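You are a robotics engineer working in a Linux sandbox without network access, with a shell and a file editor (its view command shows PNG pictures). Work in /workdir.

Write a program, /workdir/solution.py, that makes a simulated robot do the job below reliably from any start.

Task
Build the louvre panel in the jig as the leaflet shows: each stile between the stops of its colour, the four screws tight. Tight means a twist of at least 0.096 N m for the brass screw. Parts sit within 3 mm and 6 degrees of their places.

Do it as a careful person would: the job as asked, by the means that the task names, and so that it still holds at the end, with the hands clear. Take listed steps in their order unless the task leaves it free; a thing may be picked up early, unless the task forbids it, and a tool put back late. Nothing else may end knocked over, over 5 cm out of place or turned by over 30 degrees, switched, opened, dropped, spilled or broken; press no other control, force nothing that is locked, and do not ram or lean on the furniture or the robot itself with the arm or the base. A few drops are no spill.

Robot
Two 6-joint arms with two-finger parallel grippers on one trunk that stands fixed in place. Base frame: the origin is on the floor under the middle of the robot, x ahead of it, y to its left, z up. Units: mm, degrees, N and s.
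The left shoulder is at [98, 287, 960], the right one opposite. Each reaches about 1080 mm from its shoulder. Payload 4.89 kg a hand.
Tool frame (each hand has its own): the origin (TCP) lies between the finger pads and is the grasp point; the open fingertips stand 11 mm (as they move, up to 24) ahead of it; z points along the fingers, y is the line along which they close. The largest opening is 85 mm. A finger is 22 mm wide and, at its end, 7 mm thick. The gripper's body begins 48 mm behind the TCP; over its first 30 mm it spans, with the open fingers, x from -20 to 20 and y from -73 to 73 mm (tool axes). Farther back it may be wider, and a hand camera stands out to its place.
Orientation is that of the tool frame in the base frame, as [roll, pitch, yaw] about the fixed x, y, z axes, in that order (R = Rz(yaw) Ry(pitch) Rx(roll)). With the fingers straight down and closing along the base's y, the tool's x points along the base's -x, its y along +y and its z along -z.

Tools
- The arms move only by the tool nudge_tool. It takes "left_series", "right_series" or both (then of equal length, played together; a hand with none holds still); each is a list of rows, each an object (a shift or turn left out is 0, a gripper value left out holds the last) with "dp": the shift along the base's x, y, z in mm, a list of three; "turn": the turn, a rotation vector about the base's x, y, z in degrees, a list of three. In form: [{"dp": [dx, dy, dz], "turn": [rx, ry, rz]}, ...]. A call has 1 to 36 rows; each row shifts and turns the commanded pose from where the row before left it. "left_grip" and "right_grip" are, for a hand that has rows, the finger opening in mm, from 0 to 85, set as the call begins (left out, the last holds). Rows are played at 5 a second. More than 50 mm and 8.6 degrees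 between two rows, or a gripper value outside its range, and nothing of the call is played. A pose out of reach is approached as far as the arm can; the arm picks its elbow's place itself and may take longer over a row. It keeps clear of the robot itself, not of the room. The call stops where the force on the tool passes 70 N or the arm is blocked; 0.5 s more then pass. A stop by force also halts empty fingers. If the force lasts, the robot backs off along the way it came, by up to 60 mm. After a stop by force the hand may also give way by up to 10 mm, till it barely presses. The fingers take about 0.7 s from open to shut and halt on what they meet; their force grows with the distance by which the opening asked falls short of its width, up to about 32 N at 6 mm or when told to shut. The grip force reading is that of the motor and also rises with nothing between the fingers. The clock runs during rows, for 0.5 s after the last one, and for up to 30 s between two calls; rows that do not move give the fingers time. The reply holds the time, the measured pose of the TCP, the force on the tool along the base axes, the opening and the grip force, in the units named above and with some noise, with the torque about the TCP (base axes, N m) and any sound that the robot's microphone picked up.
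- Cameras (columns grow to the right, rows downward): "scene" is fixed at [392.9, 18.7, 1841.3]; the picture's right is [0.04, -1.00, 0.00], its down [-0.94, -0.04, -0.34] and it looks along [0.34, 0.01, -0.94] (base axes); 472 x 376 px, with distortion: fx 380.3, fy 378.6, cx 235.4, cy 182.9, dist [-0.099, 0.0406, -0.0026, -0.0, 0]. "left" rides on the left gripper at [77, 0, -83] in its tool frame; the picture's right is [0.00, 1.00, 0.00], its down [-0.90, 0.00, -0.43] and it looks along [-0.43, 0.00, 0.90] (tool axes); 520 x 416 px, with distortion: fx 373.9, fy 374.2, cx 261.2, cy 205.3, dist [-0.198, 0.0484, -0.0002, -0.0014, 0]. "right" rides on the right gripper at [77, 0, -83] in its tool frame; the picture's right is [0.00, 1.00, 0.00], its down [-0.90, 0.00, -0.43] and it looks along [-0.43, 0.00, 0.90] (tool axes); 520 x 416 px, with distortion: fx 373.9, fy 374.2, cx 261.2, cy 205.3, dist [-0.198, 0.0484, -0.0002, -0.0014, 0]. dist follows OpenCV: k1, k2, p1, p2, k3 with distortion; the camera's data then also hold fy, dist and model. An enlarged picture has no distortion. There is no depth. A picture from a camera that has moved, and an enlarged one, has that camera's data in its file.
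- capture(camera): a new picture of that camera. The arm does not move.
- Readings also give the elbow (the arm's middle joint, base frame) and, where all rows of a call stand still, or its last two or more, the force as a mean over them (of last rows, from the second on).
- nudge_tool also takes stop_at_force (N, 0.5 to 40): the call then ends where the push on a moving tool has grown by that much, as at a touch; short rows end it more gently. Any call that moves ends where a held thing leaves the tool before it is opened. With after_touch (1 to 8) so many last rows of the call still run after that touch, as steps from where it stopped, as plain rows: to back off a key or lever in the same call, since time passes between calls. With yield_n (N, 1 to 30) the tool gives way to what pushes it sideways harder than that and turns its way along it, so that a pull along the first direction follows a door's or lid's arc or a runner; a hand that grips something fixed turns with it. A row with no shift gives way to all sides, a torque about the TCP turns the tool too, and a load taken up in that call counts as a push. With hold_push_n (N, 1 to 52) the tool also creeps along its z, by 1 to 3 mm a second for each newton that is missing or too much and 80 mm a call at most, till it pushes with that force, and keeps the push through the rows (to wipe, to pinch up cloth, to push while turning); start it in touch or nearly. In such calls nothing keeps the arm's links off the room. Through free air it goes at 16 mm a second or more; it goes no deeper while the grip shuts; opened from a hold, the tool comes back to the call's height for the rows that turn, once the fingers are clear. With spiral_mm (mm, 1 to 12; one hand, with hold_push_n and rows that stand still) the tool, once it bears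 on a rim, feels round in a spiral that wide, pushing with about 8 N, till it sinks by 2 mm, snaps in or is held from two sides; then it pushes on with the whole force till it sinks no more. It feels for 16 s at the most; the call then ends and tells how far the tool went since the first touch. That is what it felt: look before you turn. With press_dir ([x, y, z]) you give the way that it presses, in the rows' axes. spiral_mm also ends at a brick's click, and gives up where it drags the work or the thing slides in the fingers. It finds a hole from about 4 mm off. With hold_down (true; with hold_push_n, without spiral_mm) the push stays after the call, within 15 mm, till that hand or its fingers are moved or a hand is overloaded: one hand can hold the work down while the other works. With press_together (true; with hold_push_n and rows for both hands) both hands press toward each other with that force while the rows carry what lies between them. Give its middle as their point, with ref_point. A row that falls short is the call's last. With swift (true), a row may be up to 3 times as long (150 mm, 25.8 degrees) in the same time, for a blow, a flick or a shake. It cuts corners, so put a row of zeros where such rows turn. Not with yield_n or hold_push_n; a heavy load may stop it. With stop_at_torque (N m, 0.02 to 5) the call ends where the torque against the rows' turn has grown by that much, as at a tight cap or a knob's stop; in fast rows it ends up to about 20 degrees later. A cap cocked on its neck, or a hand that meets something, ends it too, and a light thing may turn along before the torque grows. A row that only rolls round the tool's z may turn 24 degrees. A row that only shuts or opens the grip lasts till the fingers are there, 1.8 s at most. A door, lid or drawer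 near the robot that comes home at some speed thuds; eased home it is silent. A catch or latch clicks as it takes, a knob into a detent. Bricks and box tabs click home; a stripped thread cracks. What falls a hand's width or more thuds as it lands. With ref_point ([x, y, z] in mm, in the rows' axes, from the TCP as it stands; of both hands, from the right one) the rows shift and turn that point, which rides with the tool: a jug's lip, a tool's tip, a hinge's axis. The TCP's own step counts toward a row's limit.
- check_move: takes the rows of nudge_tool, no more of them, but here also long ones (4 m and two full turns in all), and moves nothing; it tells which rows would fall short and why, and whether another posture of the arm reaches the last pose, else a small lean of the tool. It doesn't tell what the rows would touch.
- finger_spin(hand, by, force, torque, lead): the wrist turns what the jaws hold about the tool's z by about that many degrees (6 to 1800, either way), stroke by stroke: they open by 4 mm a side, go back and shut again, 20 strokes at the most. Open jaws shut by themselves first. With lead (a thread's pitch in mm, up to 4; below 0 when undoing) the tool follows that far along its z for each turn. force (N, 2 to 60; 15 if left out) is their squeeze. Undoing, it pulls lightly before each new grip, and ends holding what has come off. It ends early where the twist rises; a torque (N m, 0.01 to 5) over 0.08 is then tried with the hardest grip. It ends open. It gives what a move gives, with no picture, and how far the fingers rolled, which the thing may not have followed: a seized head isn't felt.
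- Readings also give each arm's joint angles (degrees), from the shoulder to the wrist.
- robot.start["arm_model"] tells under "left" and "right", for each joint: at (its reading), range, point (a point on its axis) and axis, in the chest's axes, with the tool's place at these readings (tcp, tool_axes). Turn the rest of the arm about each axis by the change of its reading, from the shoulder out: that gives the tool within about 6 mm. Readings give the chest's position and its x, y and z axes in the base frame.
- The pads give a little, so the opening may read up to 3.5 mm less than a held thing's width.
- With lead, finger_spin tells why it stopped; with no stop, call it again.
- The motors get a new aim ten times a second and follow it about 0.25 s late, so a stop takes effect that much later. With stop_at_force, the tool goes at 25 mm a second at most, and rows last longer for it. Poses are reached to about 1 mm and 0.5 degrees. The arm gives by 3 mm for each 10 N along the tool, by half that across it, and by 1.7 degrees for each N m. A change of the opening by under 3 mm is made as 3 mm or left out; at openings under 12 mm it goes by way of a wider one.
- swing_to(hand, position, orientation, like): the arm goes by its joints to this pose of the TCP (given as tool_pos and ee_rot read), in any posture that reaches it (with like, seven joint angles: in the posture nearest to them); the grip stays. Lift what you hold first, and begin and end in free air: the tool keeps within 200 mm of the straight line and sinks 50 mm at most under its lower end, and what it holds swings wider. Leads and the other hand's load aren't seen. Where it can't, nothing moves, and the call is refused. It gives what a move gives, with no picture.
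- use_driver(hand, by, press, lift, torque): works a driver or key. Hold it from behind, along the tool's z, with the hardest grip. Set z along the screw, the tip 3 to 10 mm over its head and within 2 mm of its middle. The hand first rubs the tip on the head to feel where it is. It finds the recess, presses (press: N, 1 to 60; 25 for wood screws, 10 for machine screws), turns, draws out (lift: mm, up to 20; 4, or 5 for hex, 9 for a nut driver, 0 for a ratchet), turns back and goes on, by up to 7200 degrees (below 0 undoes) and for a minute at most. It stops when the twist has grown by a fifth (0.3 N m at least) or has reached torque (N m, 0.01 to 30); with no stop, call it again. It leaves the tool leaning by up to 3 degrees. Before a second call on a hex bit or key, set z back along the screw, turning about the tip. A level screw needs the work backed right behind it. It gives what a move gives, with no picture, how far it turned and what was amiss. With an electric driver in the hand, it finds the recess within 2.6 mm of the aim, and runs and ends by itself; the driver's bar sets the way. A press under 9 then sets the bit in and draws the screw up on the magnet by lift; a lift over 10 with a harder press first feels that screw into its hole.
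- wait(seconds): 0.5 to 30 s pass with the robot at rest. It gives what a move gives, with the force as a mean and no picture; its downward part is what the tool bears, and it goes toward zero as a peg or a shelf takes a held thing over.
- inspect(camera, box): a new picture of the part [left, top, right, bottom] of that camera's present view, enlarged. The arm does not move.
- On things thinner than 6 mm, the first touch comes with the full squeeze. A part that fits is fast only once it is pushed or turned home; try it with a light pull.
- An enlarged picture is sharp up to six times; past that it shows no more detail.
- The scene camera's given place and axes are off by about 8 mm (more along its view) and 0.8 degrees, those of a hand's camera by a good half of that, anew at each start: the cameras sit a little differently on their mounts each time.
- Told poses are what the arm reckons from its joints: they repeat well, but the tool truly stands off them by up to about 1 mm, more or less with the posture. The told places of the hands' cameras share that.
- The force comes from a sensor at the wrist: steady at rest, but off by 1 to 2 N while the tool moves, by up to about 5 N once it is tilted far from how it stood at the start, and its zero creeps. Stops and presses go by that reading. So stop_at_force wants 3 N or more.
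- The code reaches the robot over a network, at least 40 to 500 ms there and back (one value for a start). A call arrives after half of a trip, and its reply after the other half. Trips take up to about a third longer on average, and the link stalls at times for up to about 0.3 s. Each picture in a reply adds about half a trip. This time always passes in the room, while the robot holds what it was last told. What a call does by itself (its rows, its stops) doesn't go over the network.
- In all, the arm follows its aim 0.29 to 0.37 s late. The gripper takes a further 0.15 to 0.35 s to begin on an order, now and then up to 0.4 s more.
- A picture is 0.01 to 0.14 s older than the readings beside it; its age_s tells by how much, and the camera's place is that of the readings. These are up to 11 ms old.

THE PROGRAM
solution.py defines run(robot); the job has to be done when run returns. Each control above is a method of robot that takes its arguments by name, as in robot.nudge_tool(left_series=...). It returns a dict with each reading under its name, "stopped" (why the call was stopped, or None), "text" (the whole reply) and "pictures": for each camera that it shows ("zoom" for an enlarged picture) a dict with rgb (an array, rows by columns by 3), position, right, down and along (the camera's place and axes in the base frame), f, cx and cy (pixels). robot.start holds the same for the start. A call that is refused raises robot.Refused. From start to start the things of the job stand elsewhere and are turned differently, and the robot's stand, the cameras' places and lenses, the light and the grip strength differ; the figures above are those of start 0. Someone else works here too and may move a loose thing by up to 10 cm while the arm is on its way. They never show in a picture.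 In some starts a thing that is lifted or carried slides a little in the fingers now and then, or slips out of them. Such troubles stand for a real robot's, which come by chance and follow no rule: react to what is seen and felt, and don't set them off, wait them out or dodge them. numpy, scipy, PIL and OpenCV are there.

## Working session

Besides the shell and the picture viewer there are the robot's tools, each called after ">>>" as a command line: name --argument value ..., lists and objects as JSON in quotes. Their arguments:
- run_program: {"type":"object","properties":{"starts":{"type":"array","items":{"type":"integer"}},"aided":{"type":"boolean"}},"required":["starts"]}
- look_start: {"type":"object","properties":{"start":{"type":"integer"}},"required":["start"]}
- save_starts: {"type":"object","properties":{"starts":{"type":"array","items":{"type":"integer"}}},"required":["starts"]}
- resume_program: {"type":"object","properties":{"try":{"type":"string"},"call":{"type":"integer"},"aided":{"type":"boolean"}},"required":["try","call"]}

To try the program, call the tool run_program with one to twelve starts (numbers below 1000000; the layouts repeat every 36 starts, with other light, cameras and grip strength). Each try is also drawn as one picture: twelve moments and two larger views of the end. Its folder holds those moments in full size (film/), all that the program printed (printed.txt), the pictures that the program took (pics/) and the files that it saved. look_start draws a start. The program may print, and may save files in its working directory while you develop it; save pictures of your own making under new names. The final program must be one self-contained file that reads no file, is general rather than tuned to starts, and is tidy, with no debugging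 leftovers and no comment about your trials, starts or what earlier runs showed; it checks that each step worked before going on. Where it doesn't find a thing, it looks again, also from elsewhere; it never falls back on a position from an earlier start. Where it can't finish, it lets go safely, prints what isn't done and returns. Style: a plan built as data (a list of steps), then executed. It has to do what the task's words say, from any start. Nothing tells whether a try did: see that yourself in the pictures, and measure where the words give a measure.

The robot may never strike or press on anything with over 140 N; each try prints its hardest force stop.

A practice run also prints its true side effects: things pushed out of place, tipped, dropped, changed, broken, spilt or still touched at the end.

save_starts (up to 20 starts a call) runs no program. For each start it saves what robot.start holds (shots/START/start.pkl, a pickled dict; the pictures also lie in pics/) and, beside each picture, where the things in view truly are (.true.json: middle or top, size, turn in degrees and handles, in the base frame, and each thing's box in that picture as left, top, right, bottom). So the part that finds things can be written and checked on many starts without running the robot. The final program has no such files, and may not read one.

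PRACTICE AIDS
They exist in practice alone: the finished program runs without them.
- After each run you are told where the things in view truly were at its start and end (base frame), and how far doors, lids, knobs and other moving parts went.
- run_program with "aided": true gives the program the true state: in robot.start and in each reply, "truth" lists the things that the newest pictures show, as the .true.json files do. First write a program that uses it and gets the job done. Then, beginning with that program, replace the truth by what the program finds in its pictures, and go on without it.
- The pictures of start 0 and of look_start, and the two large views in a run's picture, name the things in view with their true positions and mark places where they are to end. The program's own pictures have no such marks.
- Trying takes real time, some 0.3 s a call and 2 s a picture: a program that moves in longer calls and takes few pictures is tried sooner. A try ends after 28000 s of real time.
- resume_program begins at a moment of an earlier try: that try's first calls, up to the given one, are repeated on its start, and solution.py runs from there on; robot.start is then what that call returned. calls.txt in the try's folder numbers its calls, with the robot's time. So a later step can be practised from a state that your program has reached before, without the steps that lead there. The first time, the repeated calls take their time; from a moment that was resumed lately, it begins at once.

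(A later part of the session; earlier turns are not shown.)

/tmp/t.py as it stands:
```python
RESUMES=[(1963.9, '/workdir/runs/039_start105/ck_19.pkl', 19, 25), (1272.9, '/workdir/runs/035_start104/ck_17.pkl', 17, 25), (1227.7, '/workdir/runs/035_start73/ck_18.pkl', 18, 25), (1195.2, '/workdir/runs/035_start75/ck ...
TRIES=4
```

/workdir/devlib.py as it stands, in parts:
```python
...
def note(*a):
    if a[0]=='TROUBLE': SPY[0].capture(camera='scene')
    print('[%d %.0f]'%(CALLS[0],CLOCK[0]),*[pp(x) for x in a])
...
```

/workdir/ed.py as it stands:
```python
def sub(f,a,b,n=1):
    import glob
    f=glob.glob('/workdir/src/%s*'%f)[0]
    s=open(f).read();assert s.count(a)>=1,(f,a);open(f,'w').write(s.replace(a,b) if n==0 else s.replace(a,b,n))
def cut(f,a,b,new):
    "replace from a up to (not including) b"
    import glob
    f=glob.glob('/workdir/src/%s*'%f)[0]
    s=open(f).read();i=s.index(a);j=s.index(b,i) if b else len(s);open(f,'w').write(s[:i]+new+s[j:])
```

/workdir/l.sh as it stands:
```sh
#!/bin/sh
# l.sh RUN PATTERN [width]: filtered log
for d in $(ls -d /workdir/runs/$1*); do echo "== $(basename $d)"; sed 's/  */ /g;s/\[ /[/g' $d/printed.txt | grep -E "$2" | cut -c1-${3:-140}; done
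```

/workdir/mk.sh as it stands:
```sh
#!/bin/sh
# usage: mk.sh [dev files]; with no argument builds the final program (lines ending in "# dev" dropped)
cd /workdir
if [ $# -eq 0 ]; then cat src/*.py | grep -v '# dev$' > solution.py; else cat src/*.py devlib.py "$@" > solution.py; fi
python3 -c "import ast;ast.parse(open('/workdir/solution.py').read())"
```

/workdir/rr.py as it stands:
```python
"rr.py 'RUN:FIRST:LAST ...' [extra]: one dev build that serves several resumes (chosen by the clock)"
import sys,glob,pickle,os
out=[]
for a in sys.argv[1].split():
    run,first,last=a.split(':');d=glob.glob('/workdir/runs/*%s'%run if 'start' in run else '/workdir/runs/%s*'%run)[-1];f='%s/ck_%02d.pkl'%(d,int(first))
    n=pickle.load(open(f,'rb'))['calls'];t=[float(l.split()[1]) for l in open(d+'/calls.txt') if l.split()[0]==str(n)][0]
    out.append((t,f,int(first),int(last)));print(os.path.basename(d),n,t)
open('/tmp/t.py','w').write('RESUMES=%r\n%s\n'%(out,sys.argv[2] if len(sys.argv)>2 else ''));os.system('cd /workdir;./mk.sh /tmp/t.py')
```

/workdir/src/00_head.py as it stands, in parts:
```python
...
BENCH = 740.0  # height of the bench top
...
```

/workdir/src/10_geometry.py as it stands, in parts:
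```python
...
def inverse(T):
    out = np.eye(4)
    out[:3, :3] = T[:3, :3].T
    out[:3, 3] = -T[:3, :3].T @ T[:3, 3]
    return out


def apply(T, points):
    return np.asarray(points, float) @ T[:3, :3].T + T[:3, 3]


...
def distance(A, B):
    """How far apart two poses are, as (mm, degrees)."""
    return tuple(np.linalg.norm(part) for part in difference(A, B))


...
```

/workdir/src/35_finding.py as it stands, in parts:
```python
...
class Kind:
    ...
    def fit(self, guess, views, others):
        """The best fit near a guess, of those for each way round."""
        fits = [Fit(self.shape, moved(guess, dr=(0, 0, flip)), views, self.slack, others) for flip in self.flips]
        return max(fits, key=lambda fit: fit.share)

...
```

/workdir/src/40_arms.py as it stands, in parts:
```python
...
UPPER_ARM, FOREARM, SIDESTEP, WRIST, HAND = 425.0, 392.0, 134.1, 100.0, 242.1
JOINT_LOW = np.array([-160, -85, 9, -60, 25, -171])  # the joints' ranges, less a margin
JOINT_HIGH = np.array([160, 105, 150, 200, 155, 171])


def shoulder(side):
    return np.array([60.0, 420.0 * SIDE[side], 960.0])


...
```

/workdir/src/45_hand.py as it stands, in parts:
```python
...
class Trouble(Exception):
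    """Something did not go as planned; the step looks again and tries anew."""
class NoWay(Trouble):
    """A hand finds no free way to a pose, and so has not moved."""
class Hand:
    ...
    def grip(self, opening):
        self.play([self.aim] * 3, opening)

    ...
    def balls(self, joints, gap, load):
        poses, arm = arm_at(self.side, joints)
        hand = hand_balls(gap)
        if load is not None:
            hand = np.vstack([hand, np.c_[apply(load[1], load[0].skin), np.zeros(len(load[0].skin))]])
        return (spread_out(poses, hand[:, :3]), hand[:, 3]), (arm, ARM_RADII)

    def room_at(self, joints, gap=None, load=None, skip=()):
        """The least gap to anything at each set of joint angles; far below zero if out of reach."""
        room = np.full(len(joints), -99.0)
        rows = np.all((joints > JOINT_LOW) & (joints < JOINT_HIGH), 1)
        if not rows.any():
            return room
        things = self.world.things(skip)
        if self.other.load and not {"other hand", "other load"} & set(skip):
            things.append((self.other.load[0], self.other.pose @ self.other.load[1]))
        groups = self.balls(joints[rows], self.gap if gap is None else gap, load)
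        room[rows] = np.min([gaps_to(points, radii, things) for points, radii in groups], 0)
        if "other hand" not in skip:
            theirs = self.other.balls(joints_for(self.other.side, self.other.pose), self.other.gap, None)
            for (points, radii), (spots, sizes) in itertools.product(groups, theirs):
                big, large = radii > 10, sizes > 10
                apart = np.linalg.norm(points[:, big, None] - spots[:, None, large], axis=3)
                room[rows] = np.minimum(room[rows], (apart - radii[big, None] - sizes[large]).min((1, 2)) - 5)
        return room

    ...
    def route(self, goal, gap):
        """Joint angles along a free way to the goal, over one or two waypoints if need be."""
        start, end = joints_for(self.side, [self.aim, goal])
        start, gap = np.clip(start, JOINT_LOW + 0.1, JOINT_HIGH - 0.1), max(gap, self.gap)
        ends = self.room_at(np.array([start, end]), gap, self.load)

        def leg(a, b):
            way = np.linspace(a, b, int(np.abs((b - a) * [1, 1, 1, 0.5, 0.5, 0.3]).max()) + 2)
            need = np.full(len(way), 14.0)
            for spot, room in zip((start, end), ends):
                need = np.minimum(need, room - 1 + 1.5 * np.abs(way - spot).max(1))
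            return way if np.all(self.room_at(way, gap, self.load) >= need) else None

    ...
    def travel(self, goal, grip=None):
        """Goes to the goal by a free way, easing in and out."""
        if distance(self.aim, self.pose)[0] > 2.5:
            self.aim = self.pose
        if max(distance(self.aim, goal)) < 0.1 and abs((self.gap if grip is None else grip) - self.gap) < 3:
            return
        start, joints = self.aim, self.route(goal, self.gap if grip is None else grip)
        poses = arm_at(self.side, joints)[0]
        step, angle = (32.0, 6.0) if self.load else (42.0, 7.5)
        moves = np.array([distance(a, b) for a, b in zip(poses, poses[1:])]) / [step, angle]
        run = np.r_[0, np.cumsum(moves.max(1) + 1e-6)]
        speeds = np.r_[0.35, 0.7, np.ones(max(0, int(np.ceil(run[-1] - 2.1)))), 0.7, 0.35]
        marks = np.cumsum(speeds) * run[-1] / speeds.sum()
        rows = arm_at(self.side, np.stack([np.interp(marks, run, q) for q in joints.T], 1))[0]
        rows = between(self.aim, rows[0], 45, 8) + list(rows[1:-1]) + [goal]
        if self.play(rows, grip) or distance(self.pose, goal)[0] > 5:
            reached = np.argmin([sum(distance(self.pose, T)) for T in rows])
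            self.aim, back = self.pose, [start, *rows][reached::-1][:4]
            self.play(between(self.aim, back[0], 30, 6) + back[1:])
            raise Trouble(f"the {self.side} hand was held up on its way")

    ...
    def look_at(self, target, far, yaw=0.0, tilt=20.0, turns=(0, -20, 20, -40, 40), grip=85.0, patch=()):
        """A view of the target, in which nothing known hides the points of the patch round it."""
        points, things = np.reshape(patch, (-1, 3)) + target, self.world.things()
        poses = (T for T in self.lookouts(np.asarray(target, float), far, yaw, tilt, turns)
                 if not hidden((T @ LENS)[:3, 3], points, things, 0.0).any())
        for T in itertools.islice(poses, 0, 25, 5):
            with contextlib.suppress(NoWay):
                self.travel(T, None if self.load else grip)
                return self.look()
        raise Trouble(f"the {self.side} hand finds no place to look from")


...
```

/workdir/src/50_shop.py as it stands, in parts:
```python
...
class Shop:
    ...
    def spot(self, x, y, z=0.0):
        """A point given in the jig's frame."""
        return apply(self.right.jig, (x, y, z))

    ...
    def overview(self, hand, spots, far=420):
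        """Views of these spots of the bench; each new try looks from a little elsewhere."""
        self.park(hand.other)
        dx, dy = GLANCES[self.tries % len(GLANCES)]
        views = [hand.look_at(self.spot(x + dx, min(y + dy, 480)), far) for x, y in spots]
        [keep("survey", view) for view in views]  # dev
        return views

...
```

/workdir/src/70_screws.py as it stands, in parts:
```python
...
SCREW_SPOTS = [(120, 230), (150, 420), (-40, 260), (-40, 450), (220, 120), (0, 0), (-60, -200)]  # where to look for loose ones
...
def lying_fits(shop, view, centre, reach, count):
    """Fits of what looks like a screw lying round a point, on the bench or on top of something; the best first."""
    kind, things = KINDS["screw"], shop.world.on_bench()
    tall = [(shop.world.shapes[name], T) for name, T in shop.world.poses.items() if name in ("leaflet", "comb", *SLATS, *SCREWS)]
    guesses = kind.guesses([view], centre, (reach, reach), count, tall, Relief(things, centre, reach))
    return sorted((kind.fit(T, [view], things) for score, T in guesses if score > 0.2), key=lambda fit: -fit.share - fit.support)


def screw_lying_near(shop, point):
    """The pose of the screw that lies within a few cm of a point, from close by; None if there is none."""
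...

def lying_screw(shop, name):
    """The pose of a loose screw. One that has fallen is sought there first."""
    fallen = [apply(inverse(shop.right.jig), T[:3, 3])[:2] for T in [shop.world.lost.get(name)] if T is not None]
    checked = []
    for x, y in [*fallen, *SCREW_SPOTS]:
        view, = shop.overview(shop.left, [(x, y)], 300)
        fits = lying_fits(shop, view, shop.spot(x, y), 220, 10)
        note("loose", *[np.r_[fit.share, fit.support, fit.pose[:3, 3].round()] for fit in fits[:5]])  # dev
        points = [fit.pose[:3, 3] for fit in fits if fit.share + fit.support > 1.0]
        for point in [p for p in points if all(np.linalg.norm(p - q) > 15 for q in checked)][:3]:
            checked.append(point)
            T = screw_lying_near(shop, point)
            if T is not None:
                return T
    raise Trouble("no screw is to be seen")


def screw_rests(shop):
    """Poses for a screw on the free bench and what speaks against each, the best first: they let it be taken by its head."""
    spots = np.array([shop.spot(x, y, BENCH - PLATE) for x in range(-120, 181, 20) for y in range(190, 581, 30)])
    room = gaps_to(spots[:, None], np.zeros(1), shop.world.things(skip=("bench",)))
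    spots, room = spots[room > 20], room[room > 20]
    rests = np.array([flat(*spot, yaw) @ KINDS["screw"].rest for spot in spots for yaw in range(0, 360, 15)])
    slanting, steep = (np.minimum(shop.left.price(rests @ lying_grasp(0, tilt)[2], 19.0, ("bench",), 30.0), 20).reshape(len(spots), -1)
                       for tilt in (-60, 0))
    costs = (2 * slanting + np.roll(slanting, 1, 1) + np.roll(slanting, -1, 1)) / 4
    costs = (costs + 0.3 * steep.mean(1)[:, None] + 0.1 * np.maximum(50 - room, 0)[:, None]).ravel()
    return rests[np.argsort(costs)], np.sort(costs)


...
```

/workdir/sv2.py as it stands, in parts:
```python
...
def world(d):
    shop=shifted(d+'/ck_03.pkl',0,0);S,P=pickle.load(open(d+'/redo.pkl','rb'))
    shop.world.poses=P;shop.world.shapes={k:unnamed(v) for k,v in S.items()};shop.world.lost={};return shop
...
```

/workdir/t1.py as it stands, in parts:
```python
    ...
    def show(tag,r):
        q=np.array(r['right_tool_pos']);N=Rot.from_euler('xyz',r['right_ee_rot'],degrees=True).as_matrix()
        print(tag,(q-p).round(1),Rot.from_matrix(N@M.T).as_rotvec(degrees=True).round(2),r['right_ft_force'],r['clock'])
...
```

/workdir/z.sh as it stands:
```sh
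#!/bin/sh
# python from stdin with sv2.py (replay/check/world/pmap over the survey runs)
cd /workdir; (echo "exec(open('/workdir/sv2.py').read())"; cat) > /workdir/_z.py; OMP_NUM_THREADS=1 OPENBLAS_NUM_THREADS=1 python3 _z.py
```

```bash
cd /workdir && python3 - <<'E'
from ed import *
sub('40','JOINT_HIGH = np.array([160, 105, 150, 200, 155, 171])','JOINT_HIGH = np.array([160, 105, 150, 200, 157, 171])')
sub('45','''        room = np.full(len(joints), -99.0)
        rows = np.all((joints > JOINT_LOW) & (joints < JOINT_HIGH), 1)
''','''        room, gap = np.full(len(joints), -99.0), self.gap if gap is None else gap
        rows = np.all((joints > JOINT_LOW) & (joints < JOINT_HIGH), 1)
        rows &= joints[:, 4] < JOINT_HIGH[4] - gap / 7  # open fingers meet the forearm sooner
''')
sub('45','self.balls(joints[rows], self.gap if gap is None else gap, load)','self.balls(joints[rows], gap, load)')
sub('45','''        start, gap = np.clip(start, JOINT_LOW + 0.1, JOINT_HIGH - 0.1), max(gap, self.gap)
''','''        start = np.clip(start, JOINT_LOW + 0.1, JOINT_HIGH - 0.1)
''')
sub('45','''        if max(distance(self.aim, goal)) < 0.1 and abs((self.gap if grip is None else grip) - self.gap) < 3:
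            return
        start, joints = self.aim, self.route(goal, self.gap if grip is None else grip)
''','''        if grip is not None and grip < self.gap - 3:
            self.grip(grip)
        gap = self.gap if grip is None else grip
        if max(distance(self.aim, goal)) < 0.1 and abs(gap - self.gap) < 3:
            return
        start, joints = self.aim, self.route(goal, gap)
''')
sub('45','raise Trouble(f"the {self.side} hand finds no place to look from")','raise NoWay(f"the {self.side} hand finds no place to look from")')
cut('70','def lying_screw','def screw_rests','''def likely_places(shop, name):
    """Yields points where a loose screw may lie: where it was last, then what overviews of the bench show."""
    checked = [np.r_[T[:2, 3], BENCH + 3] for T in [shop.world.lost.get(name)] if T is not None]
    yield from checked
    for x, y in [*(apply(inverse(shop.right.jig), point)[:2] for point in checked), *SCREW_SPOTS]:
        with contextlib.suppress(NoWay):
            view, = shop.overview(shop.left, [(x, y)], 300)
            fits = lying_fits(shop, view, shop.spot(x, y), 220, 10)
            note("loose", *[np.r_[fit.share, fit.support, fit.pose[:3, 3].round()] for fit in fits[:5]])  # dev
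            points = [fit.pose[:3, 3] for fit in fits if fit.share + fit.support > 1.0]
            for point in [p for p in points if all(np.linalg.norm(p - q) > 15 for q in checked)][:4]:
                checked.append(point)
                yield point


def lying_screw(shop, name):
    for point in likely_places(shop, name):
        with contextlib.suppress(NoWay):
            T = screw_lying_near(shop, point)
            if T is not None:
                return T
    raise Trouble("no screw is to be seen")


''')
E
sed -n '/    def route/,/return way/p' src/45_hand.py; grep -n "travel(" src/*.py | grep -v "def travel" | cut -c1-170
```

```text
    def route(self, goal, gap):
        """Joint angles along a free way to the goal, over one or two waypoints if need be."""
        start, end = joints_for(self.side, [self.aim, goal])
        start = np.clip(start, JOINT_LOW + 0.1, JOINT_HIGH - 0.1)
        ends = self.room_at(np.array([start, end]), gap, self.load)

        def leg(a, b):
            way = np.linspace(a, b, int(np.abs((b - a) * [1, 1, 1, 0.5, 0.5, 0.3]).max()) + 2)
            need = np.full(len(way), 14.0)
            for spot, room in zip((start, end), ends):
                need = np.minimum(need, room - 1 + 1.5 * np.abs(way - spot).max(1))
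            return way if np.all(self.room_at(way, gap, self.load) >= need) else None
src/45_hand.py:232:                self.travel(T, None if self.load else grip)
src/50_shop.py:31:        hand.travel(shift(520, 400 * SIDE[hand.side], 1080) @ FINGERS_DOWN, None if hand.load else 85.0)
src/55_woodwork.py:62:    hand.travel(moved(world.poses[name] @ grasp, rise * up), opening)
src/55_woodwork.py:145:    hand.travel(above(goal, 60))
src/55_woodwork.py:285:        hand.travel(above(seat @ inverse(hand.load[1]), 62))
src/60_slats.py:55:    left.travel(place @ inverse(held))
src/60_slats.py:61:    right.travel(goal @ shift(z=-36), 22.0)
src/60_slats.py:107:    hand.travel(place @ shift(z=66) @ inverse(hand.load[1]))
src/60_slats.py:129:    hand.travel(push @ shift(z=-out - 8), 0.0)
src/70_screws.py:129:    hand.travel(above(start, 25), 0.0)
src/70_screws.py:218:    hand.travel(above(start, 25), 0.0)
src/70_screws.py:252:        hand.travel(beside)
src/70_screws.py:253:    hand.travel(hover)
src/80_driver.py:67:        hand.travel(above(poses[costs.argmin()], 20), 0.0)
src/80_driver.py:101:    hand.travel(above(driver_seats(shop, name)[way], 22) @ inverse(hand.load[1]))
src/80_driver.py:134:    hand.travel(above(home, 85) @ inverse(hand.load[1]))
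```

```bash
cd /workdir && python3 - <<'E'
from ed import *
sub('45','''        rows = np.all((joints > JOINT_LOW) & (joints < JOINT_HIGH), 1)
        rows &= joints[:, 4] < JOINT_HIGH[4] - gap / 7  # open fingers meet the forearm sooner
''','''        rows = np.all((joints > JOINT_LOW) & (joints < joint_high(gap)), 1)
''')
sub('45','JOINT_HIGH - 0.1','joint_high(gap) - 0.1')
sub('40','''JOINT_LOW = np.array([-160, -85, 9, -60, 25, -171])  # the joints' ranges, less a margin
JOINT_HIGH = np.array([160, 105, 150, 200, 157, 171])
''','''JOINT_LOW = np.array([-160, -85, 9, -60, 25, -171])  # the joints' ranges, less a margin


def joint_high(gap):
    """The ranges' other ends. The wider the fingers are open, the sooner they meet the forearm."""
    return np.array([160, 105, 150, 200, 157 - gap / 7, 171])
''')
E
grep -n JOINT_HIGH src/*.py *.py | grep -v solution; ./z.sh < sim_b.py | grep -v TAKEN | cut -c1-200;  python3 rr.py "039_start105:19:25 035_start73:18:20 035_start75:17:25 035_start89:16:25" "TRIES=5"
```

```text
39 [867.0, 453.0] 69 ((7.2), 24.0, 34.0) no free way for the left hand
039_start105 948 1963.9
035_start73 672 1227.7
035_start75 612 1195.2
035_start89 558 963.5
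```

>>> resume_program --try "035_start73" --call 672 --aided true

```text
start 73: the program ran to its end; ended at 1553 s after 164 calls; force stops 0; side effects: lv tools power is still touched; picture: runs/046_start73/film.png
truly, at the start (base frame, mm): red-tipped stile middle [853.0, -311.0, 758.0], turned 7.0 degrees; louvre rail middle [878.0, -628.0, 758.0], turned -3.0 degrees; cover bead middle [833.0, -442.0, 754.0], turned 0.0 degrees; blue-tipped stile middle [846.0, -381.0, 758.0], turned 1.0 degrees; louvre rail middle [751.0, -597.0, 758.0], turned -104.0 degrees; cover bead middle [833.0, -504.0, 754.0], turned 0.0 degrees; louvre slat middle [795.0, 281.0, 767.0], turned 0.0 degrees; louvre slat middle [792.0, 249.0, 767.0], turned 0.0 degrees; louvre slat middle [788.0, 217.0, 767.0], turned 0.0 degrees; louvre slat middle [784.0, 185.0, 767.0], turned 0.0 degrees; louvre slat middle [781.0, 153.0, 767.0], turned 0.0 degrees; louvre slat middle [777.0, 122.0, 767.0], turned 0.0 degrees; brass screw middle [925.0, 234.0, 743.0], turned 37.0 degrees; brass screw middle [1017.0, 208.0, 756.0], turned -76.0 degrees; brass screw middle [1029.0, 160.0, 756.0], turned -76.0 degrees; cross screwdriver middle [744.0, 377.0, 841.0], turned 7.0 degrees
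truly, at the end (base frame, mm): red-tipped stile middle [738.0, -101.0, 770.0], turned -90.0 degrees; louvre rail middle [827.0, -221.0, 770.0], turned -90.0 degrees; cover bead middle [738.0, -102.0, 792.0], turned -90.0 degrees; blue-tipped stile middle [918.0, -100.0, 770.0], turned -90.0 degrees; louvre rail middle [828.0, 20.0, 770.0], turned 90.0 degrees; cover bead middle [918.0, -100.0, 792.0], turned 90.0 degrees; louvre slat middle [828.0, -84.0, 771.0], turned -90.0 degrees; louvre slat middle [828.0, -148.0, 771.0], turned -90.0 degrees; louvre slat middle [828.0, -116.0, 771.0], turned -90.0 degrees; louvre slat middle [828.0, -20.0, 771.0], turned -90.0 degrees; louvre slat middle [828.0, -52.0, 771.0], turned -90.0 degrees; louvre slat middle [828.0, -180.0, 771.0], turned -90.0 degrees; brass screw middle [923.0, -170.0, 788.0], turned 138.0 degrees; brass screw middle [733.0, -31.0, 799.0], turned 160.0 degrees; electric cross screwdriver middle [921.0, -169.0, 982.0], turned -32.0 degrees; way bar (green end pushed in: it drives in; red: o middle [919.0, -174.0, 931.0], slid to 5.0 (shut -5.0, open 5.0)
truly, parts that move: way bar (green end pushed in: it drives in; red: o slides from -5 (shut) to 5 (open) mm: 5 at the start, 5 to 5 on the way, 5 at the end; electric cross screwdriver shaft turns from 0 (shut) to 360 (open) degrees: -0 at the start, -0 to -0 on the way, -0 at the end
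```

>>> resume_program --try "035_start89" --call 558 --aided true

```text
start 89: the program ran to its end; ended at 1496 s after 288 calls; force stops 0; side effects: none; picture: runs/047_start89/film.png
truly, at the start (base frame, mm): red-tipped stile middle [774.0, -264.0, 758.0], turned -7.0 degrees; louvre rail middle [798.0, -526.0, 758.0], turned -96.0 degrees; cover bead middle [845.0, -396.0, 754.0], turned 176.0 degrees; blue-tipped stile middle [783.0, -327.0, 758.0], turned 0.0 degrees; louvre rail middle [784.0, -597.0, 758.0], turned -102.0 degrees; cover bead middle [814.0, -448.0, 754.0], turned -5.0 degrees; louvre slat middle [739.0, 320.0, 767.0], turned 124.0 degrees; louvre slat middle [740.0, 288.0, 767.0], turned 124.0 degrees; louvre slat middle [741.0, 256.0, 767.0], turned 0.0 degrees; louvre slat middle [742.0, 224.0, 767.0], turned 124.0 degrees; louvre slat middle [743.0, 192.0, 767.0], turned 0.0 degrees; louvre slat middle [744.0, 160.0, 767.0], turned 124.0 degrees; brass screw middle [926.0, 392.0, 743.0], turned -40.0 degrees; brass screw middle [921.0, 246.0, 756.0], turned -84.0 degrees; brass screw middle [926.0, 197.0, 756.0], turned -84.0 degrees; brass screw middle [950.0, 19.0, 743.0], turned -33.0 degrees
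truly, at the end (base frame, mm): red-tipped stile middle [688.0, -50.0, 770.0], turned -90.0 degrees; louvre rail middle [777.0, -170.0, 770.0], turned 90.0 degrees; cover bead middle [689.0, -50.0, 792.0], turned -90.0 degrees; blue-tipped stile middle [868.0, -50.0, 770.0], turned -90.0 degrees; louvre rail middle [779.0, 70.0, 770.0], turned 90.0 degrees; cover bead middle [867.0, -50.0, 792.0], turned 90.0 degrees; louvre slat middle [778.0, -98.0, 771.0], turned -90.0 degrees; louvre slat middle [778.0, -34.0, 771.0], turned -90.0 degrees; louvre slat middle [778.0, 30.0, 771.0], turned -90.0 degrees; louvre slat middle [778.0, -2.0, 771.0], turned -90.0 degrees; louvre slat middle [778.0, -130.0, 771.0], turned -90.0 degrees; louvre slat middle [778.0, -66.0, 771.0], turned -90.0 degrees; brass screw middle [873.0, 20.0, 788.0], turned 119.0 degrees; brass screw middle [683.0, -120.0, 788.0], turned 74.0 degrees; cross screwdriver middle [689.0, 437.0, 841.0], turned 10.0 degrees; electric cross screwdriver middle [772.0, 452.0, 899.0], turned 11.0 degrees
truly, parts that move: way bar (green end pushed in: it drives in; red: o slides from -5 (shut) to 5 (open) mm: 5 at the start, 5 to 5 on the way, 5 at the end; electric cross screwdriver shaft turns from 0 (shut) to 360 (open) degrees: -3914.3 at the start, -7818.5 to -3914.2 on the way, -7818.5 at the end
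```

```bash
cd /workdir && ./l.sh '04[67]' 'DONE|TROUBLE|FAILED|Error|HUNT|LEANT|STOP|SUNK|SWEEP|BACK' 170
```

```text
== 046_start73
[681 1243] SWEEP -2.60 <[962.3 77.7 765.3] r[-151.6 -15.4 -84.8]> [-0.97 0.26 0. ]
[700 1294] TROUBLE stand screw 4 in its hole the fingers did not close on the screw 4 None None
[726 1338] TROUBLE stand screw 4 in its hole the fingers did not close on the screw 4 None None
[744 1370] SWEEP -2.06 <[922.6 80.3 765.4] r[-162.6 -27.3 -55.9]> [-0.97 0.26 0. ]
[794 1477] DONE 18 stand screw 4 in its hole tries 2 cpu 43.23
[823 1529] SUNK screw 1 True 787.09
[836 1553] DONE 19 tighten screw 1 tries 0 cpu 45.34
[836 1553] ALL DONE
== 047_start89
[584 1004] DONE 16 stand screw 2 in its hole tries 0 cpu 1.01
[638 1104] DONE 17 stand screw 3 in its hole tries 0 cpu 6.40
[711 1241] DONE 18 stand screw 4 in its hole tries 0 cpu 13.38
[740 1294] SUNK screw 1 True 786.89
[752 1315] DONE 19 tighten screw 1 tries 0 cpu 15.39
[768 1347] SUNK screw 2 True 787.10
[780 1367] DONE 20 tighten screw 2 tries 0 cpu 16.92
[796 1398] SUNK screw 3 True 787.23
[808 1417] DONE 21 tighten screw 3 tries 0 cpu 18.53
[823 1449] SUNK screw 4 True 787.26
[835 1471] DONE 22 tighten screw 4 tries 0 cpu 21.05
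[841 1488] BACK [-0.1 -0.7 -0.1] [-0.02 -0.07 0.09] [1.42 -0.53 -220. ] [-0.3 0.17 0.02 -0.17 -0.02 -0. ]
[844 1492] DONE 23 put the driver back tries 0 cpu 21.18
[846 1496] DONE 24 clear the hands tries 0 cpu 21.22
[846 1496] ALL DONE
```

```bash
cd /workdir && wc -l src/*.py && cat r.sh mk.sh rr.py
```

```text
    16 src/00_head.py
    90 src/10_geometry.py
   237 src/20_shapes.py
   231 src/30_vision.py
   250 src/35_finding.py
   100 src/40_arms.py
   270 src/45_hand.py
   177 src/50_shop.py
   311 src/55_woodwork.py
   169 src/60_slats.py
   271 src/70_screws.py
   145 src/80_driver.py
    69 src/90_plan.py
  2336 total
#!/bin/sh
# r.sh RUN STEP [extra python]: dev build that resumes RUN before plan step STEP; prints the call number. r.sh - : full dev build
cd /workdir
if [ "$1" = "-" ]; then echo "$2" > /tmp/t.py; else
f=$(ls /workdir/runs/$1*/ck_$(printf %02d $2).pkl | tail -1)
printf "RESUME=('$f',$2)\n$3\n" > /tmp/t.py
python3 -c "import pickle;print('$f',pickle.load(open('$f','rb'))['calls'])"; fi
./mk.sh /tmp/t.py
#!/bin/sh
# usage: mk.sh [dev files]; with no argument builds the final program (lines ending in "# dev" dropped)
cd /workdir
if [ $# -eq 0 ]; then cat src/*.py | grep -v '# dev$' > solution.py; else cat src/*.py devlib.py "$@" > solution.py; fi
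python3 -c "import ast;ast.parse(open('/workdir/solution.py').read())"
"rr.py 'RUN:FIRST:LAST ...' [extra]: one dev build that serves several resumes (chosen by the clock)"
import sys,glob,pickle,os
out=[]
for a in sys.argv[1].split():
    run,first,last=a.split(':');d=glob.glob('/workdir/runs/*%s'%run if 'start' in run else '/workdir/runs/%s*'%run)[-1];f='%s/ck_%02d.pkl'%(d,int(first))
    n=pickle.load(open(f,'rb'))['calls'];t=[float(l.split()[1]) for l in open(d+'/calls.txt') if l.split()[0]==str(n)][0]
    out.append((t,f,int(first),int(last)));print(os.path.basename(d),n,t)
open('/tmp/t.py','w').write('RESUMES=%r\n%s\n'%(out,sys.argv[2] if len(sys.argv)>2 else ''));os.system('cd /workdir;./mk.sh /tmp/t.py')
```

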